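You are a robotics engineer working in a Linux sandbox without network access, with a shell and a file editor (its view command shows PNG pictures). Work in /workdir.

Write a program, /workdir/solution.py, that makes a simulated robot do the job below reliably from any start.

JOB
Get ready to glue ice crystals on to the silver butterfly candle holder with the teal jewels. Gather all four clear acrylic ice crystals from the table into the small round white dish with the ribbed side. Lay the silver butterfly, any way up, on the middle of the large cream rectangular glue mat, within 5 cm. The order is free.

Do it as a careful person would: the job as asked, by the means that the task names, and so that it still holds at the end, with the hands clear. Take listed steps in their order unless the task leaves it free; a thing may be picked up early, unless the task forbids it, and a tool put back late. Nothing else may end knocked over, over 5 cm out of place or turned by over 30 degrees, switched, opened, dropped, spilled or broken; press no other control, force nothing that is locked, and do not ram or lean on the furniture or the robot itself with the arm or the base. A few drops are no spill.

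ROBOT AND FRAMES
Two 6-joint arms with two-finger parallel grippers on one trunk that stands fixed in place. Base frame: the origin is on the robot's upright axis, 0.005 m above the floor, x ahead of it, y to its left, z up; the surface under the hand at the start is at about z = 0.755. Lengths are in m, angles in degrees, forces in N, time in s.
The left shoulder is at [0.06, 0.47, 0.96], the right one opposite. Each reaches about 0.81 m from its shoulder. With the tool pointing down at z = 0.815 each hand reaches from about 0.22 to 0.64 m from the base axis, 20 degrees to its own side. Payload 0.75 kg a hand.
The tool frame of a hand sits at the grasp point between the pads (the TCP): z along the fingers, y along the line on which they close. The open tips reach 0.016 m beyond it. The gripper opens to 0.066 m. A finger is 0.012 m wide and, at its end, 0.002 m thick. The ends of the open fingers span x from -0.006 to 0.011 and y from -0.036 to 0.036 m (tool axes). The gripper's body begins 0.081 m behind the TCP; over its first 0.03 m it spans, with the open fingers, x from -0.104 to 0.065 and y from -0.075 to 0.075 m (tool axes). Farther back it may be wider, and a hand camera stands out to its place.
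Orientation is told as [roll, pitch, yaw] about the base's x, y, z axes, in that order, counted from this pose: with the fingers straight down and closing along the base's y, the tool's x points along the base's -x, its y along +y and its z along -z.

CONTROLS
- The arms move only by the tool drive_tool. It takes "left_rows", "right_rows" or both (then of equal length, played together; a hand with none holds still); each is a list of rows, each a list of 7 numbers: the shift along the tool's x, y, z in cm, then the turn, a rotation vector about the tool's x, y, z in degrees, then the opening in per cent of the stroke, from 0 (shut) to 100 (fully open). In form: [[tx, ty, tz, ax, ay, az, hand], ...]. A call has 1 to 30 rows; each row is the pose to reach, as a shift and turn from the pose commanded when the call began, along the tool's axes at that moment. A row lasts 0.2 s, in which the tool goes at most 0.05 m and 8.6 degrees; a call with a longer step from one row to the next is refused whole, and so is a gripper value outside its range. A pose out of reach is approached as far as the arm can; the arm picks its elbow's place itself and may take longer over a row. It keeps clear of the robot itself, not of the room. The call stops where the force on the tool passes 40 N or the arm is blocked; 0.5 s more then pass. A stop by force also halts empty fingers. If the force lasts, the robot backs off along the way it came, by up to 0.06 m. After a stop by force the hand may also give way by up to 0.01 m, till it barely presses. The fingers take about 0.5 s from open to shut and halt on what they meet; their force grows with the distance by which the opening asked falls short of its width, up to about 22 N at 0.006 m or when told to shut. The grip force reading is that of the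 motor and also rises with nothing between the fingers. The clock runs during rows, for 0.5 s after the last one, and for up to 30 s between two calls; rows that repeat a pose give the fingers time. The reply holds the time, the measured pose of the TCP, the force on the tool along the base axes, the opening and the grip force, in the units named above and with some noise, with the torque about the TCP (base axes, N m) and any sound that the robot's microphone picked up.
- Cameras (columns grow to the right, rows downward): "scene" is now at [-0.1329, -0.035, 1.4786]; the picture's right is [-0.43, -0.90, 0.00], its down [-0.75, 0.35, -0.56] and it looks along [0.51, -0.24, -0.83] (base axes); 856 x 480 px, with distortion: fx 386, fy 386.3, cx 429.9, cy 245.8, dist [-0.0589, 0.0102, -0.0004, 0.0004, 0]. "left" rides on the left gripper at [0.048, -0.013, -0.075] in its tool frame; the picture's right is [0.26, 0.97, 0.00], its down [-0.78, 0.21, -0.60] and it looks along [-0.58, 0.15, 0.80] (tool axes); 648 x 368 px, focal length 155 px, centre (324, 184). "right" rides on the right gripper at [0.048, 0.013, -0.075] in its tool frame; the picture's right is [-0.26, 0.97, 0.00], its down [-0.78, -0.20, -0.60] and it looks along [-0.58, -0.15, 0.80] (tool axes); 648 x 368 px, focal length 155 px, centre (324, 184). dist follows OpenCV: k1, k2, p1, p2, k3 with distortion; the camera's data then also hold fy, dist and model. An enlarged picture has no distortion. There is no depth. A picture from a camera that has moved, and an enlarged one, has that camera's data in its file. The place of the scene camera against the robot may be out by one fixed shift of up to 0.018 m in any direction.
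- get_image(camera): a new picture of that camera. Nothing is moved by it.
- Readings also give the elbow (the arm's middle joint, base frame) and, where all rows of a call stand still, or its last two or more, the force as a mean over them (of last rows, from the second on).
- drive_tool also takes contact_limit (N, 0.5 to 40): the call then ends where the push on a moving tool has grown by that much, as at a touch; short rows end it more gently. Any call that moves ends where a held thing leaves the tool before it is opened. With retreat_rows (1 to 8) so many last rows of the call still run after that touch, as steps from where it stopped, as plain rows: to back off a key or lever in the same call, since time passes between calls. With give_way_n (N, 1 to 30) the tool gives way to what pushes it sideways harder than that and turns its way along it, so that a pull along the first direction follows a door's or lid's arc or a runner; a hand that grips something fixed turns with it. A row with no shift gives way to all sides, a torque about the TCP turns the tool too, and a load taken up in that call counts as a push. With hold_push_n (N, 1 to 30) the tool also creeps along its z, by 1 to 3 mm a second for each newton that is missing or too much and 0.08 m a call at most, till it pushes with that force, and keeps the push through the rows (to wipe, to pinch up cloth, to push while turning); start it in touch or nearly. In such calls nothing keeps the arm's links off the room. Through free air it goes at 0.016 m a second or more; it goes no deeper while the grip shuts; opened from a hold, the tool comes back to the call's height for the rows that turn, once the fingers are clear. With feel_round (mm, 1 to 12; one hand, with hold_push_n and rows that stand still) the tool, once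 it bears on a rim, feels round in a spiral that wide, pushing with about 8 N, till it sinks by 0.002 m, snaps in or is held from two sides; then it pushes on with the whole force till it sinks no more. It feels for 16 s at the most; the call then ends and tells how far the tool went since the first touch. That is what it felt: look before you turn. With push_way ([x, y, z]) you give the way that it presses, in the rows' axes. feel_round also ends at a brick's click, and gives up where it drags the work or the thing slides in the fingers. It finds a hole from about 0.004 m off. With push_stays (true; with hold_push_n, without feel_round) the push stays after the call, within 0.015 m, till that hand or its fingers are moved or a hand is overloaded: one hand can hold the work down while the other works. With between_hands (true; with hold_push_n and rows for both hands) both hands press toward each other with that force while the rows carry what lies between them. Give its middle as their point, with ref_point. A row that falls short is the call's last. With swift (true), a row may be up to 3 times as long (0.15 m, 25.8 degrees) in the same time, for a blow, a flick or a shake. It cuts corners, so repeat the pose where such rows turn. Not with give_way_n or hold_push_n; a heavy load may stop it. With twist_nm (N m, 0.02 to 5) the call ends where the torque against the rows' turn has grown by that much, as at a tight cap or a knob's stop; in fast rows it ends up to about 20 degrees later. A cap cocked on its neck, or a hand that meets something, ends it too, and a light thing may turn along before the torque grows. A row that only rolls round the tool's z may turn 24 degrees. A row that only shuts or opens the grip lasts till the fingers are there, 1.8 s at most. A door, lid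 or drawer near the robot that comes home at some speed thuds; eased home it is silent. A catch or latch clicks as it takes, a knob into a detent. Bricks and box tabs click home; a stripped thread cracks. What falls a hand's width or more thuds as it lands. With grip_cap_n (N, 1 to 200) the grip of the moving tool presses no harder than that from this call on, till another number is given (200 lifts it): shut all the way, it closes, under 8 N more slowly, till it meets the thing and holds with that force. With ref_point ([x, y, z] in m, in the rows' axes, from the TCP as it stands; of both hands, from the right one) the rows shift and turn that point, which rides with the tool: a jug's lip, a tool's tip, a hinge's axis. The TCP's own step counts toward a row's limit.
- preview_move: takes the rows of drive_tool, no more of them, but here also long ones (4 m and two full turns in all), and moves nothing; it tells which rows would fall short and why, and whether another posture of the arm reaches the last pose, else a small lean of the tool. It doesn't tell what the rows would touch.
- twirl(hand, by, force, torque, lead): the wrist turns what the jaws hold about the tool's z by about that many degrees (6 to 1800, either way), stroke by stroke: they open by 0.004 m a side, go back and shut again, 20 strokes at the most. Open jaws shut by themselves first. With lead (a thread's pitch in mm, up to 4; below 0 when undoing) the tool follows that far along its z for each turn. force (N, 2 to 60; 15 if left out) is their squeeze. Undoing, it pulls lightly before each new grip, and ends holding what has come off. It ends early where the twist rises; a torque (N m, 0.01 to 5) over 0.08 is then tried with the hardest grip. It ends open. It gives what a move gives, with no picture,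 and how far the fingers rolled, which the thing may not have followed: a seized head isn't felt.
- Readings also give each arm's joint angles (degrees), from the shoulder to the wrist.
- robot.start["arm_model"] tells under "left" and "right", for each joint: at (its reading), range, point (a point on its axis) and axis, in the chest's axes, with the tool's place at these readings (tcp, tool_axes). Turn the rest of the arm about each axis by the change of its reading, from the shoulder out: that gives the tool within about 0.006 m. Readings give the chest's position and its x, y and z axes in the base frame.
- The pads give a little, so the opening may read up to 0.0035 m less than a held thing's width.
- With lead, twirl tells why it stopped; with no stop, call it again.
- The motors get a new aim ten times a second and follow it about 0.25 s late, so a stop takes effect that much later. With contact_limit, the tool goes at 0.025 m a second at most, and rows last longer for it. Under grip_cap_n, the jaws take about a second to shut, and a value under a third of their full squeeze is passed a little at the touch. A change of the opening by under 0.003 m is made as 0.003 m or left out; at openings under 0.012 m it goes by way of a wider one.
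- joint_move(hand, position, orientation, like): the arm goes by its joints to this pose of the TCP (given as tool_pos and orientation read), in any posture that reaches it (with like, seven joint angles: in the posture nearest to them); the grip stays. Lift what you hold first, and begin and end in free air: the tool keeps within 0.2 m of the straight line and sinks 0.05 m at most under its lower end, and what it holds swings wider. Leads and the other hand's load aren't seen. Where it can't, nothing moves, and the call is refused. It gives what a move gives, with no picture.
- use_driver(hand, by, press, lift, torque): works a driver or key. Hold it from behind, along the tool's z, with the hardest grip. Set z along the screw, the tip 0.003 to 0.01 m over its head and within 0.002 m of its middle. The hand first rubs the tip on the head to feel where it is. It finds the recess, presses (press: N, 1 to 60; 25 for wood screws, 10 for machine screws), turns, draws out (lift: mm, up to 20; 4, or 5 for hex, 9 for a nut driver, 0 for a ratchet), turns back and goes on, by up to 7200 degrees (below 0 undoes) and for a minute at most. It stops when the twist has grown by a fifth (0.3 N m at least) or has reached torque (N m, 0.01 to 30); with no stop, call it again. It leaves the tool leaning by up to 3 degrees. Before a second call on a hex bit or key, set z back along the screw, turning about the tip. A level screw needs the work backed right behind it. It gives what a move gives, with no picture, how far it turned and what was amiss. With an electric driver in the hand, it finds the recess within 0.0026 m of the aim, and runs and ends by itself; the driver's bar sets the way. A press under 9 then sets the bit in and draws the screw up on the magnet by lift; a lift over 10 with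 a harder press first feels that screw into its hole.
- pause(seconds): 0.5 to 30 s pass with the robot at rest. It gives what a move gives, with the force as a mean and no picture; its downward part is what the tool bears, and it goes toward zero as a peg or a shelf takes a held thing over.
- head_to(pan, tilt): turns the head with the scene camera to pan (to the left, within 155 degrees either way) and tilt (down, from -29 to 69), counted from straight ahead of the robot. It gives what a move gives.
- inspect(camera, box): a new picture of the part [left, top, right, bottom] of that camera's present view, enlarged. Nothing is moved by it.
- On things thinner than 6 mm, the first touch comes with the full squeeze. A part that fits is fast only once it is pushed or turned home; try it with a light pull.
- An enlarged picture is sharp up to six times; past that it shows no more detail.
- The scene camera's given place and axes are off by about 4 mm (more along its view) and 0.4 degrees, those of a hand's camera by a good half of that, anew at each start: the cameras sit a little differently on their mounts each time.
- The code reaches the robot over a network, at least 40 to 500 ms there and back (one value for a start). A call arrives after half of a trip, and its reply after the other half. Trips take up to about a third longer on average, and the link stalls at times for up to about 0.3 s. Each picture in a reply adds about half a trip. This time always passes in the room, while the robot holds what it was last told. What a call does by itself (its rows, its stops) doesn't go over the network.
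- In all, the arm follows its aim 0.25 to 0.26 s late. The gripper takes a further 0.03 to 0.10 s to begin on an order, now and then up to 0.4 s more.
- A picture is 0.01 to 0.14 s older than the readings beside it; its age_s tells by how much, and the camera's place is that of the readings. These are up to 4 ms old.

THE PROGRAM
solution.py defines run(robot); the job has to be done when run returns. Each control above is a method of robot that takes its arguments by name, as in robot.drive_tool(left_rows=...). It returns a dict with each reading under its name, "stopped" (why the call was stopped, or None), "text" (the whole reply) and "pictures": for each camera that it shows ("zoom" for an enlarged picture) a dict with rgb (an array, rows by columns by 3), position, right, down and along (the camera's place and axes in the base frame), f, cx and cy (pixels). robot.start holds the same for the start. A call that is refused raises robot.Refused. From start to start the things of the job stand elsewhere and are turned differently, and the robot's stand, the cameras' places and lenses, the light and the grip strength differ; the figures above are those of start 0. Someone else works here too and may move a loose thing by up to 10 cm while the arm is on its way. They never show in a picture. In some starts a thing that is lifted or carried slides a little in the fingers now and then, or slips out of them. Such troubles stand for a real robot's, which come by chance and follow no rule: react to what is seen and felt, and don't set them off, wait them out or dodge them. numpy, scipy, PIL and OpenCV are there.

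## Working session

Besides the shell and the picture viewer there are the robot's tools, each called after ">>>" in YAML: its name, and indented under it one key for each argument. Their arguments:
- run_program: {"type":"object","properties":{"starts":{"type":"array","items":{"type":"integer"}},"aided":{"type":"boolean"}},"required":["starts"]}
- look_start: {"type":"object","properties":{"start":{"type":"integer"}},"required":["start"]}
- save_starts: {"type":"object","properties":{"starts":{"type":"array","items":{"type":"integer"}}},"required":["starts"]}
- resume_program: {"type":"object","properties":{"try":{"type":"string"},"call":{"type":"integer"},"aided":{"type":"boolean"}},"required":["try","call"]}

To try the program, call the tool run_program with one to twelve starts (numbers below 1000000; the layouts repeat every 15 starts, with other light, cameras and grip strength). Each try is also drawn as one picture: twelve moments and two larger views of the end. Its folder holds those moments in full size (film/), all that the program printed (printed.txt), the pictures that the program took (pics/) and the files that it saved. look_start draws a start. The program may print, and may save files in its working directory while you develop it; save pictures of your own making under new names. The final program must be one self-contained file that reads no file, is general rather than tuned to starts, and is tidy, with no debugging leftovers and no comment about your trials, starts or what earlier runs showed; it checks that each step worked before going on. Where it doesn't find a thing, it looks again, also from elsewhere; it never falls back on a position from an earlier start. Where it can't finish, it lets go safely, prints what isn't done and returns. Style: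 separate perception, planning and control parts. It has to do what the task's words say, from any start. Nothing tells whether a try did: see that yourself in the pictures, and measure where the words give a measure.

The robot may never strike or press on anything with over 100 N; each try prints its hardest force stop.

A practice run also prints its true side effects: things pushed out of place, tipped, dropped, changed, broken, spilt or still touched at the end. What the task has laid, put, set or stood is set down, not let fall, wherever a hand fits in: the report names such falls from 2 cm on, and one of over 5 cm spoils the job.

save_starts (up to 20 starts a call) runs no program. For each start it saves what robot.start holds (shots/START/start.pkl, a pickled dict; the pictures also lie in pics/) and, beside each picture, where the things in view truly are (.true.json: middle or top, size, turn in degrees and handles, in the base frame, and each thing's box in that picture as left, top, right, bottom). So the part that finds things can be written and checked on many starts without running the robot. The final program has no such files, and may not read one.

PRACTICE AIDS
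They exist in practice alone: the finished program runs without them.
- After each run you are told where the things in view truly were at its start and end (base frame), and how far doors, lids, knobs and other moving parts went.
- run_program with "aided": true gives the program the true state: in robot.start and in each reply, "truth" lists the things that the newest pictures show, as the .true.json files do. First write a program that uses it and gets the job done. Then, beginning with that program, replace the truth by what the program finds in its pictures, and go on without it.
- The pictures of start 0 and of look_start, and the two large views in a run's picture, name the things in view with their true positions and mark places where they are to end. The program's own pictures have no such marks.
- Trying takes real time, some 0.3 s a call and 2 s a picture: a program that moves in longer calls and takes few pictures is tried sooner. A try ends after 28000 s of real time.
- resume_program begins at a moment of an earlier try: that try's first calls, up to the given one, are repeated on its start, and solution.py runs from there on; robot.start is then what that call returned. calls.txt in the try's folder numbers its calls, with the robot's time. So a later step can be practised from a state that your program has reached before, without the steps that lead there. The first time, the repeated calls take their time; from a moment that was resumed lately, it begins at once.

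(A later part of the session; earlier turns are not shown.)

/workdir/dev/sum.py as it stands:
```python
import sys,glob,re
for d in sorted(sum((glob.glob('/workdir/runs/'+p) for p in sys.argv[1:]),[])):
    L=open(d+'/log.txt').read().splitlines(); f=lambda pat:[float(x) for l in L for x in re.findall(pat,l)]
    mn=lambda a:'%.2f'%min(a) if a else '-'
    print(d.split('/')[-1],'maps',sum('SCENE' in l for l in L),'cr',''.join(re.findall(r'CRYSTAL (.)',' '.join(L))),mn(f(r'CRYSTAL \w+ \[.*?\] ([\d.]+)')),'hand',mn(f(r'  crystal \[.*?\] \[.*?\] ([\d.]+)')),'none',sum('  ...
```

```bash
cd /workdir && ls && ls src dev runs | head -150 && python3 dev/sum.py '018_*'
```

```text
dev
pics
runs
shots
solution.py
src
start0
tmp
dev:
aid.py
build.py
cs.py
data.py
disturb.py
e1.py
e2.py
e3.py
ed.py
kin0.py
lib0.py
mk.py
mont.py
ov.py
per.py
plan_test.py
show.py
spy.py
sum.py
survey0.py
t1.py
t10.py
t11.py
t12.py
t13.py
t14.py
t16.py
t17.py
t18.py
t2.py
t3.py
t4.py
t5.py
t6.py
t7.py
t8.py
t9.py
v1.py
v2.py

runs:
002_start0
003_start1
004_start0
004_start1
004_start10
004_start11
004_start2
004_start3
004_start4
004_start5
004_start6
004_start7
004_start8
004_start9
005_start1
005_start18
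005_start24
005_start26
005_start38
010_start1
010_start3
011_start0
011_start1
011_start3
011_start4
011_start5
011_start6
012_start10
012_start11
012_start12
012_start13
012_start14
012_start18
012_start2
012_start4
012_start6
012_start7
012_start8
012_start9
013_start0
013_start11
013_start16
013_start2
013_start3
013_start30
013_start45
013_start68
014_start101
014_start102
014_start103
014_start104
014_start105
014_start106
014_start16
014_start39
014_start52
014_start93
015_start30
016_start1
016_start12
016_start4
016_start5
016_start7
016_start9
017_start107
017_start108
017_start109
017_start110
017_start111
017_start112
017_start113
017_start114
017_start115
017_start116
017_start117
017_start118
018_start108
018_start119
018_start120
018_start121
018_start122
018_start123
018_start124
018_start125
018_start126
018_start127
018_start128
018_start129

src:
00_head.py
10_picture.py
11_crystal.py
12_dish_mat.py
13_butterfly.py
14_scene.py
20_planning.py
30_control.py
40_job.py
018_start108 maps 3 cr llll 1.06 hand 0.45 none 0 dish 1.13 bf 19.18 w [19, 24, 17, 19, 2] off [351, 1] text 0
018_start119 maps 3 cr llll 1.04 hand 0.62 none 0 dish 1.20 bf 21.62 w [20, 18, 19, 17, 2] off [342, 14] text 0
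018_start120 maps 3 cr llll 0.78 hand 0.57 none 0 dish 1.02 bf 20.92 w [18, 20, 18, 17, 2] off [359, 19] text 0
018_start121 maps 18 cr lllNNNNll 0.00 hand 0.57 none 1 dish 1.21 bf 19.95 w [17, 17, 18, 20, 1] off [346, 8] text 0
018_start122 maps 3 cr llll 1.01 hand 0.87 none 0 dish 1.15 bf 21.97 w [17, 19, 17, 19, 1] off [371, 20] text 0
018_start123 maps 4 cr lllll 0.82 hand 0.79 none 0 dish 1.29 bf 18.73 w [18, 18, 18, 23, 20, 1] off [351, 12] text 0
018_start124 maps 3 cr llll 1.03 hand 0.76 none 0 dish 1.04 bf 22.28 w [17, 19, 20, 17, 1] off [338, 19] text 0
018_start125 maps 3 cr llll 1.02 hand 0.96 none 0 dish 1.10 bf 20.44 w [17, 19, 18, 20, 2] off [403, 22] text 0
018_start126 maps 4 cr rrrr 1.05 hand 0.82 none 0 dish 1.14 bf 17.81 w [17, 19, 19, 18, 2, 2] off [355, 307, 24] text 0
018_start127 maps 3 cr llll 0.92 hand 0.86 none 0 dish 1.18 bf 22.14 w [41, 16, 18, 19, 19, 2] off [392, 23] text 0
018_start128 maps 3 cr rrrr 1.11 hand 0.71 none 0 dish 1.28 bf 18.64 w [19, 17, 17, 19, 2] off [389, 11] text 0
018_start129 maps 3 cr llll 0.97 hand 0.81 none 0 dish 1.08 bf 20.83 w [18, 20, 19, 18, 1] off [345, 13] text 0
```

```bash
cd /workdir && wc -l src/*.py && cat src/00_head.py src/20_planning.py
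```

```text
  128 src/00_head.py
  154 src/10_picture.py
  147 src/11_crystal.py
  149 src/12_dish_mat.py
  142 src/13_butterfly.py
   72 src/14_scene.py
  329 src/20_planning.py
  221 src/30_control.py
  379 src/40_job.py
 1721 total
"""Gather four clear ice crystals into the ribbed dish and lay the butterfly on the glue mat.

The file has four parts: perception (pictures to places), planning (places to hand poses),
control (hand poses to robot calls) and the job that ties them together. Lengths are in metres
and angles in radians unless a name says otherwise.
"""
from contextlib import suppress
from dataclasses import dataclass, field, replace
from functools import partial
from itertools import islice, product

import cv2
import numpy as np
from scipy import ndimage
from scipy.optimize import least_squares
from scipy.spatial.transform import Rotation

UP = np.array([0.0, 0.0, 1.0])
NOMINAL_TABLE = 0.755

FULL_OPENING = 0.066
FINGERTIP = np.array([0.003, 0.0, 0.016])
FINGERTIP_WIDTH = 0.010
PLATFORM_CORNER = np.array([0.19, 0.60, 0.833])

CRYSTAL_COUNT = 4
CRYSTAL_RADII = np.array([0.0135, 0.0103, 0.0075])
CRYSTAL_HEIGHT = 0.014
DISH_HEIGHT = 0.046
DISH_FLOOR = 0.008
DISH_RADIUS = 0.045
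RIM_RADIUS = 0.0424
MAT_SIZE = (0.24, 0.19)

# The butterfly's own frame: origin in the middle of its round foot, x toward the jewelled
# body, y along the span, z from the foot toward the feelers.
FOOT_RADIUS = 0.0425
BUTTERFLY_MIDDLE = np.array([0.0, 0.0, 0.053])
BODY_JEWELS = np.linspace([33.5, 0, 6.6], [33.5, 0, 57.6], 10) / 1000
WING_JEWELS = np.array([
    [28.7, 9.3, 60.7], [26.9, 13.2, 65.7], [25.1, 17.0, 70.6], [23.1, 20.8, 75.3],
    [21.4, 24.9, 79.9], [19.5, 28.5, 84.7], [18.0, 33.1, 89.3], [15.8, 37.4, 93.2],
    [13.7, 41.9, 96.4], [11.7, 46.8, 99.0], [9.3, 52.2, 101.1], [7.1, 57.4, 103.2],
    [4.4, 62.5, 105.2], [16.1, 36.8, 62.3], [13.6, 42.0, 63.7], [11.6, 47.3, 66.1],
    [8.9, 52.6, 68.0], [14.8, 39.6, 78.9], [12.5, 44.3, 81.7], [10.9, 49.6, 85.0],
    [8.2, 54.3, 88.3]]) / 1000
JEWELS = np.vstack([BODY_JEWELS, WING_JEWELS, WING_JEWELS * [1, -1, 1]])
WING_EDGE = np.array([[10, 50, 10], [10, 50, 45], [5, 60, 80], [2.4, 62.5, 107.2], [28, 15, 95]]) / 1000
JEWEL_NORMALS = np.repeat([[1, 0, 0], [0.91, 0.41, 0], [0.91, -0.41, 0]],
                          [len(BODY_JEWELS), len(WING_JEWELS), len(WING_JEWELS)], axis=0)


def unit(vector):
    vector = np.asarray(vector, float)
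    return vector / np.linalg.norm(vector, axis=-1, keepdims=True)


def wrap(angle):
    return (angle + np.pi) % (2 * np.pi) - np.pi


def heading(vector):
    return np.arctan2(vector[1], vector[0])


def flat_distance(a, b):
    return np.linalg.norm(np.asarray(a)[..., :2] - np.asarray(b)[..., :2], axis=-1)


def at_height(point, z):
    return np.array([point[0], point[1], z])


def circle(count):
    angles = np.arange(count) * 2 * np.pi / count
    return np.stack([np.cos(angles), np.sin(angles), np.zeros(count)], axis=1)


def about_z(angle):
    c, s = np.cos(angle), np.sin(angle)
    return np.array([[c, -s, 0], [s, c, 0], [0, 0, 1]])


def about_y(angle):
    c, s = np.cos(angle), np.sin(angle)
    return np.array([[c, 0, s], [0, 1, 0], [-s, 0, c]])


def turned(rotation_vector):
    return Rotation.from_rotvec(rotation_vector).as_matrix()


def ramp(value, bad, good):
    """0 at bad and beyond, 1 at good and beyond."""
    return float(np.clip((value - bad) / (good - bad), 0, 1))


@dataclass
class Pose:
    """A frame: its origin and, as columns, its axes."""
    position: np.ndarray
    axes: np.ndarray

    def place_of(self, points):
        return self.position + np.asarray(points) @ self.axes.T

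    def shifted(self, offset):
        return replace(self, position=self.position + offset)

    def inverse(self):
        return Pose(-self.position @ self.axes, self.axes.T)

    def __matmul__(self, other):
        return Pose(self.place_of(other.position), self.axes @ other.axes)

    def turn_to(self, other):
        """The rotation vector, in this frame, that leads to the other's axes."""
        return Rotation.from_matrix(self.axes.T @ other.axes).as_rotvec()

    def toward(self, other, share):
        return Pose(self.position + share * (other.position - self.position),
                    self.axes @ turned(share * self.turn_to(other)))


class Setback(Exception):
    """A step did not work out; the job looks again and tries anew."""


# ----------------------------------------------------------------------------------------------
# Planning
# ----------------------------------------------------------------------------------------------

CRYSTAL_SEAT = FINGERTIP - [0, 0, 0.005]
CRYSTAL_OPENING = 0.046
PINCH_OPENING = 0.026
TRAVEL_HEIGHT = 0.115


class Linkage:
    """One arm's geometry. Its joints are the waist, the upper arm's angle from the vertical,
    the elbow's bend, the forearm's roll, the wrist's pitch and the wrist's roll."""
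    LIMITS = np.radians([[-165, -45, 39, -110, 12, -150], [165, 79, 152, 110, 122, 150]])
    EASY = np.radians([[-150, -20, 65, -20, 35, -30], [150, 60, 135, 20, 105, 30]])

    def __init__(self, model, chest):
        points = np.array([model["point"][joint] for joint in (1, 3, 5)] + [model["tcp"]], float)
        self.shoulder = points[0] + chest
        self.lengths = np.linalg.norm(np.diff(points, axis=0), axis=1)

    def pose(self, joints):
        upper_arm = about_z(joints[0]) @ about_y(joints[1])
        forearm = upper_arm @ about_y(joints[2])
        hand = forearm @ about_z(joints[3]) @ about_y(joints[4]) @ about_z(joints[5])
        links = np.array([upper_arm[:, 2], forearm[:, 2], hand[:, 2]])
        return Pose(self.shoulder + self.lengths @ links, hand)

    def joints(self, pose):
        upper, fore, hand = self.lengths
        wrist = pose.position - hand * pose.axes[:, 2] - self.shoulder
        cosine = (wrist @ wrist - upper ** 2 - fore ** 2) / (2 * upper * fore)
        bend = np.arccos(np.clip(cosine, -1, 1))
        raised = (np.arctan2(np.hypot(*wrist[:2]), wrist[2])
                  - np.arctan2(fore * np.sin(bend), upper + fore * np.cos(bend)))
        rest = (about_z(heading(wrist)) @ about_y(raised + bend)).T @ pose.axes
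        return np.array([heading(wrist), raised, bend, heading(rest[:, 2]),
                         np.arccos(np.clip(rest[2, 2], -1, 1)), np.arctan2(rest[2, 1], -rest[2, 0])])

    def strain(self, pose):
        """0 for an easy posture, 1 for each joint at its limit, infinite beyond."""
        shares = np.maximum((self.joints(pose) - self.EASY) / (self.LIMITS - self.EASY), 0)
        wrist = pose.place_of([0, 0, -self.lengths[2]])
        if shares.max() > 1 or flat_distance(wrist, self.shoulder) < 0.15:
            return np.inf
        return float(np.sum(shares ** 2))

    def polar(self, point):
        """Bearing and distance from the waist's axis, and height."""
        return np.array([heading(point - self.shoulder), flat_distance(point, self.shoulder), point[2]])

    def from_polar(self, bearing, distance, height):
        return at_height(self.shoulder + distance * about_z(bearing)[:, 0], height)

    def tucked(self, bearing, distance=0.25):
        """A pose high above the table's things in which the waist can swing."""
        return Pose(self.from_polar(bearing, distance, 1.02), about_z(bearing) @ about_y(np.pi))

    def arc(self, start, end, share):
        """A pose on the way from start to end round the waist."""
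        def mix(measure, a, b):
            return (1 - share) * measure(a) + share * measure(b)

        return Pose(self.from_polar(*mix(self.polar, start.position, end.position)),
                    self.pose(mix(self.joints, start, end)).axes)


def hand_points(opening):
    """Points on the fingers and on the front of the gripper's body, in the tool frame."""
    fingers = [FINGERTIP + [edge * max(FINGERTIP_WIDTH / 2 + taper * back, 0.0085),
                            side * (opening / 2 + outer * (0.002 + 0.25 * back)), -back]
               for back in np.arange(0, 0.08, 0.01) for side in (-1, 1) for outer in (0, 1)
               for edge, taper in ((-1, 0.2), (1, 0.32))]
    body = product(np.linspace(-0.104, 0.065, 6), np.linspace(-0.075, 0.075, 5), [-0.081])
    return np.vstack([fingers, list(body)])


class Obstacles:
    """The things to keep clear of, as upright cylinders, and the robot's own platform."""

    def __init__(self, dish=None, butterfly=None, crystals=(), clutter=()):
        cylinders = [[*c.position + CRYSTAL_HEIGHT / 2 * UP, CRYSTAL_RADII[0]] for c in crystals]
        cylinders += [[*point, 0.0] for point in clutter]
        if dish:
            cylinders.append([*dish.rim, DISH_RADIUS])
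        if butterfly:
            cylinders += [[*point, 0.012] for point in butterfly.place_of(BUTTERFLY_HULL)]
        self.cylinders = np.reshape(cylinders, (-1, 4))

    def gaps(self, points):
        """How far each point is beside and above each obstacle."""
        platform = np.abs(points) - PLATFORM_CORNER
        beside = flat_distance(points[:, None], self.cylinders) - self.cylinders[:, 3]
        above = points[:, None, 2] - self.cylinders[:, 2]
        return np.c_[beside, platform[:, :2].max(axis=1)], np.c_[above, platform[:, 2]]

    def clearance(self, points):
        return np.maximum(*self.gaps(points)).min()

    def lift_needed(self, points):
        """How far points have to rise to pass over what is near them."""
        beside, above = self.gaps(points)
        return np.max(0.018 - above - 1.5 * np.maximum(beside - 0.025, 0), initial=0.0)

    def crowding(self, points):
        """A cost that sets in at 15 mm of clearance and grows steeply."""
        return 6 * max(1 - self.clearance(points) / 0.015, 0) ** 2


@dataclass
class Choice:
    cost: float
    pose: Pose
    path: list = None


def cheapest(choices, limit=15):
    best = min(filter(None, choices), key=lambda choice: choice.cost, default=None)
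    return best if best and best.cost < limit else None


def seated(axes, point):
    """The hand pose with these axes that has the point between the ends of its fingers."""
    return Pose(point - axes @ CRYSTAL_SEAT, axes)


def drawn_back(pose, rise):
    """The pose that is higher by rise, drawn partly back along the fingers."""
    way = UP - pose.axes[:, 2]
    return pose.shifted(rise * way / way[2])


def level_holds(linkage, point, twists=range(-90, 91, 10), leans=range(-24, 43, 6)):
    """Reachable ways to hold a crystal at a point with the jaws closing level."""
    bearing = heading(point - linkage.shoulder)
    for twist, lean in product(np.radians(twists), np.radians(leans)):
        pose = seated(about_z(bearing + twist) @ about_y(np.pi - lean), point)
        farther = pose.shifted(0.006 * about_z(bearing)[:, 0])
        strain = max(linkage.strain(pose), linkage.strain(drawn_back(farther, 0.03)))
        if np.isfinite(strain):
            yield Choice(strain + (lean / 0.42) ** 2, pose)


def plan_crystal_grasp(linkage, scene, crystal):
    """A grasp across the crystal's narrow side with room for the fingers."""
    others = [c for c in scene.crystals if flat_distance(c.position, crystal.position) > 0.016]
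    obstacles = Obstacles(scene.dish, scene.butterfly, others, crystal.position + crystal.clutter)
    hand = hand_points(CRYSTAL_OPENING)
    narrowest = 2 * CRYSTAL_RADII[1]
    return cheapest(Choice(hold.cost + obstacles.crowding(hold.pose.place_of(hand))
                           + (crystal.width_along(hold.pose.axes[:, 1]) - narrowest) / 0.003, hold.pose)
                    for hold in level_holds(linkage, crystal.position))


def dish_seat(dish, axes, number):
    """Where a crystal goes in the dish: the crystals spread over the floor while leaning
    fingers stay clear of the rim."""
    ahead = unit(np.cross(axes[:, 1], UP))
    lean = axes[:, 2] @ ahead
    spread = 0.009 * max(1 - 1.6 * abs(lean), 0) * (-1) ** number
    return (dish.rim + (0.002 + 0.02 * lean + spread) * ahead
            + (DISH_FLOOR + CRYSTAL_HEIGHT / 2 - DISH_HEIGHT) * UP)


def plan_crystal_release(linkage, scene):
    """The most upright way to hold a crystal in the dish."""
    obstacles, hand = Obstacles(butterfly=scene.butterfly), hand_points(CRYSTAL_OPENING)
    outward = unit(at_height(scene.dish.rim - linkage.shoulder, 0))
    holds = level_holds(linkage, scene.dish.rim + 0.01 * outward - 0.01 * UP, range(-40, 41, 20))
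    return cheapest(Choice(hold.cost + obstacles.crowding(hold.pose.place_of(hand)), hold.pose)
                    for hold in holds)


def plan_crystal_carry(linkage, scene, start, end):
    """The way from above one hold to above another. It clears the dish wherever that stands."""
    obstacles, hand = Obstacles(scene.dish, scene.butterfly), hand_points(2 * CRYSTAL_RADII[0])
    height = scene.table + DISH_HEIGHT + 0.032
    start, end = (drawn_back(pose, max(height - pose.position[2], 0)) for pose in (start, end))
    level = [linkage.arc(start, end, share) for share in np.linspace(0, 1, 25)]
    return [pose.shifted(obstacles.lift_needed(pose.place_of(hand)) * UP) for pose in level]


def plan_crystal_relay(giver, taker, scene):
    """Where one arm can put a crystal down on bare table for the other arm."""
    usable = (scene.room > 0.035) & (flat_distance(scene.spots, scene.dish.rim) > 0.1)
    for linkage in (giver, taker):
        usable &= flat_distance(scene.spots, linkage.shoulder) < 0.7
    for crystal in scene.crystals:
        usable &= flat_distance(scene.spots, crystal.position) > 0.06
    if scene.mat:
        usable &= scene.mat.distance(scene.spots) > 0.035
    obstacles, hand = Obstacles(scene.dish, scene.butterfly), hand_points(CRYSTAL_OPENING)
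    choices = []
    for spot in scene.spots[usable] + CRYSTAL_HEIGHT / 2 * UP:
        give, take = (cheapest(Choice(h.cost + obstacles.crowding(h.pose.place_of(hand)), h.pose)
                               for h in level_holds(linkage, spot, [0])) for linkage in (giver, taker))
        if give and take:
            choices.append(Choice(give.cost + take.cost, give.pose))
    return cheapest(choices)


def foot_pinches():
    """Hand poses in the butterfly's frame that pinch its round foot by the faces, on either
    side of the body, where the foot stands out farthest beyond the wings."""
    site = np.radians(26)
    for side, slant, face in product((-1, 1), np.radians(range(0, 71, 7)), (-1, 1)):
        z, y = -about_z(side * slant)[:, 0], face * UP
        axes = np.stack([np.cross(y, z), y, z], axis=1)
        radius = FOOT_RADIUS - 0.010 + FINGERTIP_WIDTH / 2 * abs(np.sin(slant - site))
        yield Choice((slant - site) ** 2,
                     Pose(radius * about_z(side * site)[:, 0] - axes @ FINGERTIP, axes))


FOOT_PINCHES = list(foot_pinches())


def backed_off(pose, distance):
    return pose.shifted(-distance * pose.axes[:, 2])


def reachable_pinches(linkage, scene, butterfly):
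    """The pinches that an arm can make, easiest first."""
    obstacles, hand = Obstacles(scene.dish), hand_points(PINCH_OPENING)
    outward = unit(at_height(butterfly.position - linkage.shoulder, 0))
    choices = []
    for pinch in FOOT_PINCHES:
        pose = butterfly @ pinch.pose
        strain = linkage.strain(pose.shifted(0.005 * outward))
        if np.isfinite(strain) and pose.place_of(hand)[:, 2].min() > scene.table + 0.025:
            choices.append(Choice(pinch.cost + strain + obstacles.crowding(pose.place_of(hand)),
                                  pinch.pose))
    return sorted(choices, key=lambda choice: choice.cost)


def laid_at(butterfly, spot, turn):
    """The butterfly as it rests now, turned about the vertical and moved over a spot."""
    axes = about_z(turn) @ butterfly.axes
    return Butterfly(at_height(spot, butterfly.middle[2]) - axes @ BUTTERFLY_MIDDLE, axes)


def plan_carry(linkage, scene, butterfly, pinch, spot, turn):
    """A low way for the hand that takes the butterfly round the dish, or else over it."""
    start, end = butterfly @ pinch, laid_at(butterfly, spot, turn) @ pinch
    load = np.vstack([hand_points(0), pinch.inverse().place_of(BUTTERFLY_HULL)])
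    obstacles = Obstacles(scene.dish)
    aside = np.cross(UP, unit(end.position - start.position + 1e-9))
    first, last = linkage.polar(start.position), linkage.polar(end.position)
    choices = []
    for lift, bulge in product((0.03, 0.075), (0, -0.03, 0.03, -0.06, 0.06, -0.1, 0.1)):
        path = [Pose(linkage.from_polar(*first + share * (last - first)) + lift * UP
                     + bulge * np.sin(np.pi * share) * aside, about_z(share * turn) @ start.axes)
                for share in np.linspace(0, 1, 13)]
        strain = max(map(linkage.strain, path))
        if np.isfinite(strain) and all(obstacles.clearance(p.place_of(load)) > 0.022 for p in path):
            choices.append(Choice(strain + 40 * lift + 10 * abs(bulge), end, path))
    return cheapest(choices)


def laying_places(linkage, scene, butterfly, pinch):
    """Reachable spots and turns for the butterfly with their costs, best first: on the mat's
    middle, or else near it where the table is free."""
    bearing, distance, _ = linkage.polar(scene.mat.middle)
    spots = [linkage.from_polar(bearing, distance - short, 0) for short in (0, 0.01, 0.02)]
    relays = np.array([linkage.from_polar(bearing + aside, reach, 0)
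                       for aside in np.linspace(-0.3, 0.3, 9) for reach in np.arange(0.5, 0.78, 0.025)])
    for group in (spots, relays[scene.margin(relays) > 0.05]):
        places = []
        for spot, turn in product(group, np.radians(np.arange(-150, 151, 10))):
            strain = linkage.strain((laid_at(butterfly, spot, turn) @ pinch).shifted(0.03 * UP))
            if np.isfinite(strain):
                off = flat_distance(spot, scene.mat.middle)
                places.append((strain + 0.2 * turn ** 2 + min(60 * off, 3 + 8 * off), spot, turn))
        yield sorted(places, key=lambda place: place[0])


def onward_cost(linkages, scene, laid):
    """The cost of taking the butterfly from where it is laid to the mat's middle."""
    if flat_distance(laid.middle, scene.mat.middle) < 0.025:
        return 0.0
    if scene.margin(laid.place_of(BUTTERFLY_HULL)).min() < 0.005:
        return np.inf
    return 2 + min((pinch.cost for taker in linkages
                    if flat_distance(taker.shoulder, scene.mat.middle) < 0.7
                    for pinch in reachable_pinches(taker, scene, laid)), default=np.inf)


def plan_laying(linkage, linkages, scene, butterfly, pinch):
    """Where to take the pinched butterfly, and by which way."""
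    def workable(places):
        for cost, spot, turn in places:
            cost += onward_cost(linkages, scene, laid_at(butterfly, spot, turn))
            if np.isfinite(cost):
                carry = plan_carry(linkage, scene, butterfly, pinch, spot, turn)
                yield carry and replace(carry, cost=cost + carry.cost)

    for places in laying_places(linkage, scene, butterfly, pinch):
        laying = cheapest(islice(workable(places), 10), np.inf)
        if laying:
            return laying
    return None


@dataclass
class Pinch:
    """The hand in the butterfly's frame as it meets the foot, and once the jaws have squared it."""
    cost: float
    meeting: Pose
    holding: Pose


def plan_pinch(linkage, linkages, scene, butterfly):
    """The pinch that is best for both taking the butterfly and laying it down. At the edge of
    its reach the hand may meet the foot askew."""
    top = Pose(butterfly.place_of([FOOT_RADIUS, 0, 0]), np.eye(3))
    best = None
    for skew in np.radians([0, -8, 8, -16, 16, -24, 24]):
        penalty = 12 * abs(skew)
        if best and best.cost < 6 + penalty:
            break
        squared = top @ Pose(np.zeros(3), about_z(skew)) @ top.inverse() @ butterfly
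        squared = Butterfly(squared.position, squared.axes)
        for pinch in reachable_pinches(linkage, scene, squared)[:4]:
            laying = plan_laying(linkage, linkages, scene, squared, pinch.pose)
            if laying:
                best = cheapest([best, Pinch(penalty + pinch.cost + laying.cost,
                                             butterfly.inverse() @ squared @ pinch.pose, pinch.pose)], 30)
    return best
```

```bash
cd /workdir && cat src/30_control.py
```

```text
# ----------------------------------------------------------------------------------------------
# Control
# ----------------------------------------------------------------------------------------------

def enlarge(robot, camera, wide, pixel, zoom):
    """A new picture of the part of a camera's wide view round a pixel."""
    half = wide.size / (2 * zoom)
    middle = np.clip(pixel, half, wide.size - half)
    box = [int(round(edge)) for edge in (*middle - half, *middle + half)]
    return Picture.from_reply(robot.inspect(camera=camera, box=box)["pictures"]["zoom"])


class Head:
    """The scene camera. Its given place is corrected by what the hands find."""
    ZOOM = 4

    def __init__(self, robot):
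        self.robot = robot
        self.home = self.gaze = tuple(robot.start["head pan, tilt"])
        self.correction = np.zeros(3)

    def turn(self, pan_degrees):
        gaze = (self.home[0] + pan_degrees, self.home[1])
        if gaze != self.gaze:
            self.robot.head_to(pan=float(np.clip(gaze[0], -150, 150)), tilt=gaze[1])
            self.gaze = gaze

    def map_table(self, table, wanted):
        """An overhead picture, a millimetre a pixel, of the bright surfaces where wanted(points)
        holds; None if there are none in view."""
        corrected = Pose(self.correction, np.eye(3))
        reply = self.robot.get_image(camera="scene")
        wide = Picture.from_reply(reply["pictures"]["scene"]).carried_by(corrected)
        pixels = np.array(list(product(*(np.arange(4.0, n, 8) for n in wide.size))))
        points, grey = wide.on_level(pixels, table), sample(wide.rgb.min(axis=2), pixels)
        chosen = wanted(points) & (grey > 0.55 * np.percentile(grey, 90))
        if chosen.sum() < 30:
            return None
        half = wide.size / (2 * self.ZOOM)
        middles = product(*(np.linspace(h, n - h, self.ZOOM + 1) for h, n in zip(half, wide.size)))
        tiles = [enlarge(self.robot, "scene", wide, middle, self.ZOOM).carried_by(corrected)
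                 for middle in middles
                 if np.all(np.abs(pixels[chosen] - middle) < 0.82 * half, axis=1).sum() > 2]
        margin = np.array([0.05, 0.05, 0])
        return stitch(wide, tiles, points[chosen].min(axis=0) - margin,
                      points[chosen].max(axis=0) + margin, 0.001)


class Arm:
    """One soft arm with its gripper and camera. Commands lead the wanted pose by what gravity
    and friction take in each joint, and the readings close the rest."""
    ROW_SHIFT, ROW_TURN, ROWS = 0.047, np.radians(8), 30

    def __init__(self, robot, side):
        self.robot, self.side = robot, side
        self.linkage = Linkage(robot.start["arm_model"][side], robot.start["chest position"])
        self.read(robot.start)
        self.command, self.in_step = self.pose, False
        self.opening, self.squeeze, self.holding = FULL_OPENING, 200, False
        self.ways, self.trim = np.zeros(6), np.zeros(6)
        self.lens = Picture.from_reply(robot.start["pictures"][side]).carried_by(self.pose.inverse())
        self.mount_errors = []

    def read(self, reply):
        turn = Rotation.from_euler("xyz", reply[f"{self.side}_orientation"], degrees=True).as_matrix()
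        self.pose = Pose(np.array(reply[f"{self.side}_tool_pos"], float), turn @ about_y(np.pi))
        self.joint_angles = list(reply[f"{self.side}_joint angles"])
        self.width = reply[f"{self.side}_grip_width"]

    def look(self, point, radius):
        """A picture from the hand's camera that shows this far round a point."""
        wide = self.lens.carried_by(self.pose)
        pixels = wide.project(point + radius * circle(12))
        zoom = np.clip(np.min(wide.size / np.ptp(pixels, axis=0)), 1.1, 4)
        middle = (pixels.min(axis=0) + pixels.max(axis=0)) / 2
        picture = enlarge(self.robot, self.side, wide, middle, zoom)
        if self.width > 0.04:
            error = find_mount_error(picture.carried_by(self.pose.inverse()), self.width)
            self.mount_errors += [] if error is None else [error]
            note("  mount", error is not None and error * 1000)  #DEV
        error = np.median(self.mount_errors or [np.zeros(3)], axis=0)
        return replace(picture, position=picture.position + self.pose.axes @ error)

    def lead(self, joints):
        """How far each joint's command has to be ahead of where the joint is to go."""
        load = np.sin(joints[1]) + 0.5 * np.sin(joints[1] + joints[2])
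        sag = [0, 0.35 + 0.98 * load, 0.35, 0, 0, 0]
        friction = np.array([0.17, 0.67 + 0.53 * load, 0.5, 0, 0.2, 0])
        return np.radians(0.88 * self.ways * friction - sag) + self.trim

    def send(self, commands):
        """Play commanded poses as rows, in as many calls as it takes."""
        steps = []
        for start, end in zip([self.command] + commands, commands):
            count = self.steps_between(start, end, self.ROW_SHIFT, self.ROW_TURN)
            steps += [start.toward(end, (k + 1) / count) for k in range(count)]
        for first in range(0, len(steps), self.ROWS):
            part, base = steps[first:first + self.ROWS], self.command
            rows = [np.r_[100 * base.inverse().place_of(pose.position), np.degrees(base.turn_to(pose)),
                          100 * self.opening / FULL_OPENING].tolist() for pose in part]
            reply = self.robot.drive_tool(**{f"{self.side}_rows": rows}, grip_cap_n=self.squeeze)
            self.read(reply)
            self.command = part[-1]
            if reply["stopped"]:
                self.command, self.in_step = self.pose, False
                self.holding = self.holding and "left the tool" not in reply["stopped"]
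                raise Setback(f"the {self.side} arm stopped: {reply['stopped']}")

    @staticmethod
    def steps_between(start, end, shift, turn):
        return int(max(np.linalg.norm(end.position - start.position) / shift,
                       np.linalg.norm(start.turn_to(end)) / turn)) + 1

    def get_in_step(self, pose):
        """Rows are relative, so it takes an absolute move to know which pose is commanded."""
        orientation = Rotation.from_matrix(pose.axes @ about_y(np.pi)).as_euler("xyz", degrees=True)
        try:
            reply = self.robot.joint_move(hand=self.side, position=pose.position.tolist(),
                                          orientation=orientation.tolist(), like=self.joint_angles)
        except self.robot.Refused:
            return
        self.read(reply)
        self.in_step = not reply["stopped"]
        self.command = pose if self.in_step else self.pose
        self.ways, self.trim = np.zeros(6), np.zeros(6)

    def follow(self, poses):
        joints, commands = self.linkage.joints(self.pose), []
        for pose in poses:
            wanted = self.linkage.joints(pose)
            moving = np.abs(wanted - joints) > 0.001
            self.ways = np.where(moving, np.sign(wanted - joints), self.ways)
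            joints = np.where(moving, wanted, joints)
            commands.append(self.linkage.pose(wanted + self.lead(wanted)))
        self.send(commands + commands[-1:])

    def glide(self, way, count):
        """Follow way(share) from 0 to 1, starting and ending gently."""
        self.follow([way((1 - np.cos(np.pi * (k + 1) / count)) / 2) for k in range(count)])

    def swing(self, goal, pace=0.03):
        """Go to a distant pose round the waist; pace is the mean length of a row."""
        start, self.trim = self.pose, np.zeros(6)
        self.glide(lambda share: self.linkage.arc(start, goal, share),
                   self.steps_between(start, goal, pace, 3 * pace))

    def travel(self, path, pace):
        """Go along closely spaced poses."""
        def way(share):
            index = min(int(share * (len(path) - 1)), len(path) - 2)
            return path[index].toward(path[index + 1], share * (len(path) - 1) - index)

        self.trim = np.zeros(6)
        length = sum(max(np.linalg.norm(b.position - a.position), np.linalg.norm(a.turn_to(b)) / 4)
                     for a, b in zip(path, path[1:]))
        self.glide(way, int(length / pace) + 3)

    def move(self, goal, tolerance=0.003):
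        """Go straight to a nearby pose and make up for what is missing."""
        start = self.pose
        self.glide(lambda share: start.toward(goal, share),
                   self.steps_between(start, goal, 0.012, 0.08))
        errs = [goal.position - self.pose.position]  #DEV
        for _ in range(4):
            if np.linalg.norm(goal.position - self.pose.position) < tolerance:
                break
            missing = (self.linkage.joints(Pose(goal.position, self.pose.axes))
                       - self.linkage.joints(self.pose))
            self.trim = np.clip(self.trim + 0.9 * missing, -0.02, 0.02)
            self.follow([goal])
            errs.append(goal.position - self.pose.position)  #DEV
        note("   move", self.side, goal.position, "q", np.degrees(self.linkage.joints(goal)).round(), "errs", (np.array(errs) * 1000).round(1).tolist(), "rot", np.degrees(self.pose.turn_to(goal)).round(1))  #DEV
        if np.linalg.norm(goal.position - self.pose.position) > tolerance + 0.008:
            raise Setback(f"the {self.side} hand is held up")

    def touch_down(self, start, gap, slack):
        """Lower the hand in small steps till it bears on something, which is expected a gap
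        below start and sought to slack beyond that. Tells whether it does. The steps shrink where
        the arm is stiffer; an early halt has to last longer, as it may be a sticking joint."""
        step = 0.006 * flat_distance(start.position, self.linkage.shoulder)
        expected, heights = start.position[2] - gap, [self.pose.position[2]]
        while heights[0] - step * (len(heights) - 1) > expected - slack:
            self.follow([Pose(at_height(start.position, heights[0] - step * len(heights)), start.axes)])
            heights.append(self.pose.position[2])
            patience = 2 if heights[-1] < expected + 0.006 else 3
            if len(heights) > patience and heights[-1 - patience] - heights[-1] < 0.35 * patience * step:
                note("   touch", step, (-np.diff(heights) * 1000).round(1), self.pose.position)  #DEV
                return True
        note("   no touch", step, (-np.diff(heights) * 1000).round(1), self.pose.position)  #DEV
        return False

    def shut(self, squeeze):
        self.opening, self.squeeze, self.holding = 0.0, squeeze, True
        self.send([self.command] * 3)
        note("   shut", self.width)  #DEV

    def open_to(self, opening):
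        self.opening, self.squeeze, self.holding = min(opening, FULL_OPENING), 200, False
        self.send([self.command] * 3)
        note("   open", opening, self.width)  #DEV

    def rise_to(self, height):
        """Draw the hand up out of whatever is round it."""
        if height > self.pose.position[2] + 0.005:
            start, goal = self.pose, drawn_back(self.pose, height - self.pose.position[2])
            self.glide(lambda share: start.toward(goal, share),
                       self.steps_between(start, goal, 0.02, 0.08))

    def tuck(self, bearing, distance=0.25):
        """Draw the hand in along its bearing, then swing it; so it sweeps over nothing tall."""
        goal = self.linkage.tucked(bearing, distance)
        if np.linalg.norm(goal.position - self.pose.position) < 0.03:
            return
        drawn_in = self.linkage.tucked(self.linkage.polar(self.pose.position)[0])
        if not self.in_step:
            self.get_in_step(drawn_in)
        for station in (drawn_in, self.linkage.tucked(bearing), goal):
            if np.linalg.norm(station.position - self.pose.position) > 0.03:
                self.swing(station)
```

```bash
cd /workdir && cat src/40_job.py
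```

```text
# ----------------------------------------------------------------------------------------------
# The job
# ----------------------------------------------------------------------------------------------

class Job:
    # Bearing (degrees, outward) and distance of the hand nearest the view, and the head's pan.
    VIEWPOINTS = [(90, 0.25, 0), (155, 0.45, 0), (-65, 0.45, 0), (90, 0.25, 35), (90, 0.25, -35)]
    CLEAR_MAT = 0.55

    def __init__(self, robot):
        self.robot = robot
        self.head = Head(robot)
        self.arms = [Arm(robot, "left"), Arm(robot, "right")]
        self.linkages = [arm.linkage for arm in self.arms]
        self.scene = Scene(NOMINAL_TABLE)
        self.fresh = self.searching = False
        self.corrections, self.tables, self.dismissed = [], [], []
        self.gathered = 0
        self.butterfly_trouble = "it was not found"

    # Looking

    def park(self, bearing_degrees=90, distance=0.25):
        """Take both hands out of the scene camera's view."""
        for arm, outward in zip(self.arms, (1, -1)):
            in_view = outward * self.head.home[0] > 0
            bearing, reach = (bearing_degrees, distance) if in_view else (90, 0.25)
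            arm.rise_to(self.scene.table + TRAVEL_HEIGHT)
            arm.tuck(outward * np.radians(bearing), reach)

    def survey(self, complete, with_crystals):
        """Map the table anew, from one viewpoint after another till complete(scene) holds."""
        def within_reach(points):
            return np.min([flat_distance(points, link.shoulder) for link in self.linkages], axis=0) < 0.85

        scene = Scene(self.scene.table)
        for bearing, distance, pan in self.VIEWPOINTS:
            self.park(bearing, distance)
            self.head.turn(pan)
            view = self.head.map_table(scene.table, within_reach)
            if view:
                scene.read(view, with_crystals)
                scene.crystals = [c for c in scene.crystals if not self.is_dismissed(c)]
                note_scene(scene, view)  #DEV
            if complete(scene):
                break
        self.scene, self.fresh = scene, True
        self.park()

    def dismiss(self, crystal):
        """Note that the hand found nothing to take. A clear sighting gets a second chance, after
        a new survey, since the crystal may have been moved or the map wrongly aligned."""
        clear = crystal.score > CLEAR_SIGHTING
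        self.dismissed += [crystal.position - self.head.correction] * (1 if clear else 2)
        self.fresh = self.fresh and not clear
        if clear and len(self.corrections) == 1:
            self.corrections, self.head.correction = [], self.head.correction * UP

    def is_dismissed(self, crystal):
        return sum(flat_distance(crystal.position, spot + self.head.correction) < 0.015
                   for spot in self.dismissed) >= 2

    def align(self, mapped, found, table):
        """Shift the map so that it agrees with where the hands find things."""
        self.tables.append(table)
        measured = self.head.correction + found.position - mapped.position
        if mapped.score > 0 and flat_distance(measured, np.zeros(2)) < 0.045:
            self.corrections.append(measured)
        correction = at_height(np.median(self.corrections or [np.zeros(3)], axis=0),
                               np.median(self.tables) - NOMINAL_TABLE)
        self.scene.shift(correction - self.head.correction)
        self.head.correction = correction
        note(" align", measured, table, correction)  #DEV

    # Moving

    def approach(self, arm, pose):
        """Bring an empty hand to a pose from above, with the other arm out of the way."""
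        level = self.scene.table + TRAVEL_HEIGHT
        for other, outward in zip(self.arms, (1, -1)):
            other.rise_to(level)
            if other is not arm:
                other.tuck(outward * np.pi / 2)
        above = drawn_back(pose, max(level - pose.position[2], 0))
        if arm.pose.position[2] > level + 0.08:
            arm.tuck(arm.linkage.polar(above.position)[0])
        arm.opening = FULL_OPENING
        arm.swing(above)
        arm.move(pose, 0.008)

    def choose_arm(self, plan):
        """The arm for which plan(arm) is cheapest, with that plan."""
        plans = [(arm, choice) for arm in self.arms if (choice := plan(arm))]
        return min(plans, key=lambda pair: pair[1].cost, default=(None, None))

    def let_go(self):
        """Set down whatever a hand still holds, open it and lift it clear."""
        for arm in self.arms:
            if arm.holding:
                with suppress(Setback, self.robot.Refused):
                    arm.touch_down(arm.pose, arm.pose.position[2] - self.scene.table, 0)
            with suppress(Setback, self.robot.Refused):
                if arm.opening == 0:
                    arm.open_to(arm.width + 0.015)
                arm.rise_to(self.scene.table + TRAVEL_HEIGHT)

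    def persist(self, step, tries):
        """Repeat a step till it reports that nothing is left to do."""
        for _ in range(tries):
            try:
                if not step():
                    return
            except (Setback, self.robot.Refused) as setback:
                print("Trying again:", setback)
                note("SETBACK", setback)  #DEV
                self.fresh = False
                self.let_go()

    # Crystals

    def crystals_to_try(self):
        """Clear sightings come first. While crystals are missing, doubtful sightings and the
        scene camera's blind spots follow."""
        def clear(scene):
            return [c for c in scene.crystals if c.score > CLEAR_SIGHTING]

        missing = self.gathered < CRYSTAL_COUNT
        if not (self.fresh and (clear(self.scene) or self.searching)):
            self.survey(lambda scene: scene.dish and (clear(scene) or not missing), with_crystals=True)
            self.searching = missing and not clear(self.scene)
        if not self.scene.dish:
            return []
        if not self.searching:
            return clear(self.scene)
        hidden = [Crystal(spot, 0.0, 0.0) for spot in self.scene.blind_spots()]
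        return [c for c in self.scene.crystals + hidden if not self.is_dismissed(c)]

    def gather_next(self):
        """Take one crystal to the dish or toward it; False when there is no more to do."""
        def plan(crystal, arm):
            grasp = plan_crystal_grasp(arm.linkage, self.scene, crystal)
            onward = grasp and self.plan_delivery(arm)
            return onward and replace(grasp, cost=grasp.cost + onward.cost)

        for crystal in self.crystals_to_try():
            arm, grasp = self.choose_arm(partial(plan, crystal))
            self.scene.crystals = [c for c in self.scene.crystals if c is not crystal]
            note("CRYSTAL", arm and arm.side, crystal.position, crystal.score, grasp and grasp.cost)  #DEV
            sighted = arm and self.seek_crystal(arm, crystal, grasp.pose)
            if sighted:
                self.searching = False
                self.deliver(arm, self.pick_crystal(arm, crystal, sighted))
            else:
                self.dismiss(crystal)
            if sighted or not (self.searching and self.fresh):
                return True
        return False

    def plan_delivery(self, arm):
        """How an arm gets rid of a crystal: in the dish, or where the other arm can take it."""
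        release = plan_crystal_release(arm.linkage, self.scene)
        taker = next(other.linkage for other in self.arms if other is not arm)
        if release or not plan_crystal_release(taker, self.scene):
            return release
        relay = plan_crystal_relay(arm.linkage, taker, self.scene)
        return relay and replace(relay, cost=relay.cost + 3)

    def sight_crystal(self, arm, expected, radius, least=FAIR_SIGHTING):
        picture = arm.look(expected, radius + 0.025)
        crystal = find_crystal_near(picture, expected, radius, least)
        note_crystal(picture, expected, radius, crystal)  #DEV
        return crystal if crystal and not self.scene.in_dish(crystal.position) else None

    def seek_crystal(self, arm, mapped, grasp):
        """A first look with the hand's camera; a faint match will do where the map is clear."""
        self.approach(arm, drawn_back(grasp, 0.085))
        least = FAINT_SIGHTING if mapped.score > CLEAR_SIGHTING else FAIR_SIGHTING
        return self.sight_crystal(arm, mapped.position, 0.045, least)

    def reach_crystal(self, arm, sighted, grasp):
        """Confirm a sighting from close by and lower the fingers round it till they touch the
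        table; gives the crystal, or None if there is no crystal or no table."""
        arm.opening, gap = CRYSTAL_OPENING, 0.018 if self.tables else 0.028
        for rise in (0.06, 0.042):
            arm.move(drawn_back(grasp, rise), 0.008)
            crystal = self.sight_crystal(arm, sighted.position, 0.025)
            if crystal:
                above = seated(grasp.axes, crystal.position + gap * UP)
                arm.move(above, 0.002)
                return crystal if arm.touch_down(above, gap, 0.03) else None
        return None

    def pick_crystal(self, arm, mapped, sighted):
        """Grasp a crystal that the hand has sighted; gives the pose of the grasp."""
        grasp = plan_crystal_grasp(arm.linkage, self.scene, sighted)
        crystal = grasp and self.reach_crystal(arm, sighted, grasp.pose)
        if not crystal:
            self.dismiss(mapped)
            raise Setback("no crystal to grasp where one was sighted")
        table = arm.pose.place_of(hand_points(arm.width))[:, 2].min() - 0.001
        crystal.position[2] = min(table, np.median(self.tables or [table]) + 0.002) + CRYSTAL_HEIGHT / 2
        crystal = self.close_on_crystal(arm, grasp.pose.axes, crystal)
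        self.scene.crystals = [c for c in self.scene.crystals
                               if flat_distance(c.position, crystal.position) > 0.018]
        self.align(mapped, crystal, table)
        return arm.pose

    def close_on_crystal(self, arm, axes, crystal):
        """With the fingertips on the table, centre them on the crystal and shut them. The second
        try is a little higher, in case a finger has caught on an edge."""
        lowest = arm.pose.place_of(CRYSTAL_SEAT)[2]
        for lift in (0.0015, 0.003):
            crystal = self.sight_crystal(arm, crystal.position, 0.025) or crystal
            arm.move(seated(axes, at_height(crystal.position + 0.005 * axes[:, 2], lowest + lift)), 0.0012)
            arm.shut(squeeze=10)
            note_hold(arm)  #DEV
            width = arm.width
            if 0.011 < width < 0.031:
                return crystal
            arm.open_to(CRYSTAL_OPENING)
            if width < 0.031:
                break
        raise Setback("the fingers missed a crystal")

    def carry_crystal(self, arm, goal):
        path = plan_crystal_carry(arm.linkage, self.scene, arm.pose, goal)
        arm.move(path[0], 0.008)
        arm.travel(path, pace=0.02)
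        if arm.width < 0.008:
            arm.holding = False
            raise Setback("a crystal slipped out")

    def deliver(self, arm, origin):
        """Take the held crystal on; if that fails, put it back."""
        try:
            delivery = self.plan_delivery(arm)
            if not delivery:
                raise Setback("nowhere to take a crystal")
            if self.scene.in_dish(delivery.pose.place_of(CRYSTAL_SEAT)):
                self.put_in_dish(arm)
            else:
                self.carry_crystal(arm, delivery.pose)
                self.put_on_table(arm, delivery.pose)
        except Setback:
            if arm.holding:
                arm.rise_to(origin.position[2] + 0.065)
                arm.swing(drawn_back(origin, 0.065), pace=0.02)
                self.put_on_table(arm, origin)
            elif arm.opening == 0 and self.scene.in_dish(arm.pose.place_of(CRYSTAL_SEAT)):
                self.gathered += 1
            raise

    def find_way_into_dish(self, arm):
        """Hold the crystal over the dish as the hand's camera sees it; gives the pose inside."""
        for _ in range(3):
            mapped, release = self.scene.dish, plan_crystal_release(arm.linkage, self.scene)
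            if not release:
                break
            axes = release.pose.axes
            self.carry_crystal(arm, seated(axes, dish_seat(mapped, axes, self.gathered)))
            picture = arm.look(mapped.rim, 0.075)
            dish = find_dish_near(picture, mapped.rim)
            note_dish(picture, mapped.rim, dish)  #DEV
            if not dish:
                break
            self.scene.dish = replace(dish, rim=at_height(dish.rim, mapped.rim[2]))
            if flat_distance(dish.rim, mapped.rim) < 0.02:
                return seated(axes, dish_seat(dish, axes, self.gathered))
        raise Setback("the dish is not where it was mapped")

    def put_in_dish(self, arm):
        inside = self.find_way_into_dish(arm)
        gap = 0.024 if self.gathered else 0.012
        arm.move(inside.shifted(0.05 * UP))
        arm.move(inside.shifted(gap * UP))
        arm.touch_down(inside.shifted(gap * UP), gap, 0.004)
        arm.open_to(arm.width + 0.007)
        self.gathered += 1
        arm.rise_to(inside.position[2] + 0.035)
        arm.open_to(arm.opening + 0.01)

    def put_on_table(self, arm, pose):
        above = pose.shifted(0.014 * UP)
        arm.move(above)
        arm.touch_down(above, 0.014, 0.02)
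        arm.open_to(CRYSTAL_OPENING)
        self.scene.crystals.insert(0, Crystal(pose.place_of(CRYSTAL_SEAT), heading(pose.axes[:, 0]), 1.0))

    # The butterfly

    def lay_butterfly(self):
        """Check where the butterfly lies and, unless that is the mat's middle, take it there
        or toward it; False when there is no more to do."""
        def complete(scene):
            return scene.butterfly and scene.dish and scene.mat and scene.mat.score > self.CLEAR_MAT

        if not (self.fresh and complete(self.scene)):
            self.survey(complete, with_crystals=False)
        scene = self.scene
        if not (scene.butterfly and scene.mat):
            self.butterfly_trouble = "it or the mat was not found"
            return False
        off = flat_distance(scene.butterfly.middle, scene.mat.middle)
        self.butterfly_trouble = "neither arm can reach it and take it there" if off > 0.045 else None
        note("BUTTERFLY off", off)  #DEV
        if off < 0.032:
            return False
        arm, pinch = self.choose_arm(
            lambda arm: plan_pinch(arm.linkage, self.linkages, scene, scene.butterfly))
        if not arm:
            return False
        self.fresh, self.butterfly_trouble = False, "the tries ran out"
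        self.carry_butterfly(arm, self.pinch_butterfly(arm, pinch))
        return True

    @staticmethod
    def sight_butterfly(arm, expected):
        picture = arm.look(expected.place_of([0.02, 0, 0.05]), 0.08)
        butterfly = find_butterfly_near(picture, expected)
        note_butterfly(picture, expected, butterfly, arm)  #DEV
        if not butterfly or flat_distance(butterfly.position, expected.position) > 0.04:
            raise Setback("the butterfly is not where it was expected")
        return butterfly

    def pinch_butterfly(self, arm, pinch):
        """Close in on the foot in stages, looking before each; gives the butterfly as held."""
        butterfly = self.scene.butterfly
        self.approach(arm, backed_off(butterfly @ pinch.meeting, 0.055).shifted(0.015 * UP))
        arm.opening = PINCH_OPENING
        for gap, tolerance in ((0.028, 0.003), (0.006, 0.0015), (0, 0.001)):
            butterfly = self.sight_butterfly(arm, butterfly)
            arm.move(backed_off(butterfly @ pinch.meeting, gap), tolerance)
        arm.shut(squeeze=30)
        butterfly = self.sight_butterfly(arm, arm.pose @ pinch.holding.inverse())
        if np.linalg.norm(arm.pose.place_of(FINGERTIP) - butterfly.position) > FOOT_RADIUS:
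            raise Setback("the fingers missed the butterfly's foot")
        return butterfly

    def carry_butterfly(self, arm, butterfly):
        pinch = butterfly.inverse() @ arm.pose
        laying = plan_laying(arm.linkage, self.linkages, self.scene, butterfly, pinch)
        if not laying:
            raise Setback("no way to carry the butterfly")
        note("  laying", laying.cost, laying.pose.position, laying.path[6].position)  #DEV
        arm.move(laying.path[0], 0.005)
        self.sight_butterfly(arm, arm.pose @ pinch.inverse())
        arm.travel(laying.path, pace=0.015)
        with suppress(Setback): self.sight_butterfly(arm, arm.pose @ pinch.inverse())  #DEV
        above = laying.pose.shifted(0.016 * UP)
        arm.move(above)
        arm.touch_down(above, 0.016, 0.024)
        arm.open_to(PINCH_OPENING)
        arm.move(backed_off(arm.pose, 0.02), 0.008)

    def report(self):
        undone = []
        if self.gathered < CRYSTAL_COUNT:
            undone.append(f"only {self.gathered} of the crystals are known to be in the dish")
        if self.butterfly_trouble:
            undone.append(f"the butterfly is not known to lie on the mat ({self.butterfly_trouble})")
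        if undone:
            print(f"Not done: {'; '.join(undone)}.")
        else:
            print("Done: the crystals are in the dish and the butterfly lies on the mat.")

    def do(self):
        self.persist(self.gather_next, tries=20)
        self.persist(self.lay_butterfly, tries=8)
        if self.gathered < CRYSTAL_COUNT:
            # The butterfly may have hidden a crystal or left no room for the fingers.
            self.dismissed, self.fresh = [], False
            self.persist(self.gather_next, tries=8)
        self.persist(self.park, tries=3)
        self.report()


def run(robot):
    robot = Spy(robot)  #DEV
    Job(robot).do()
```

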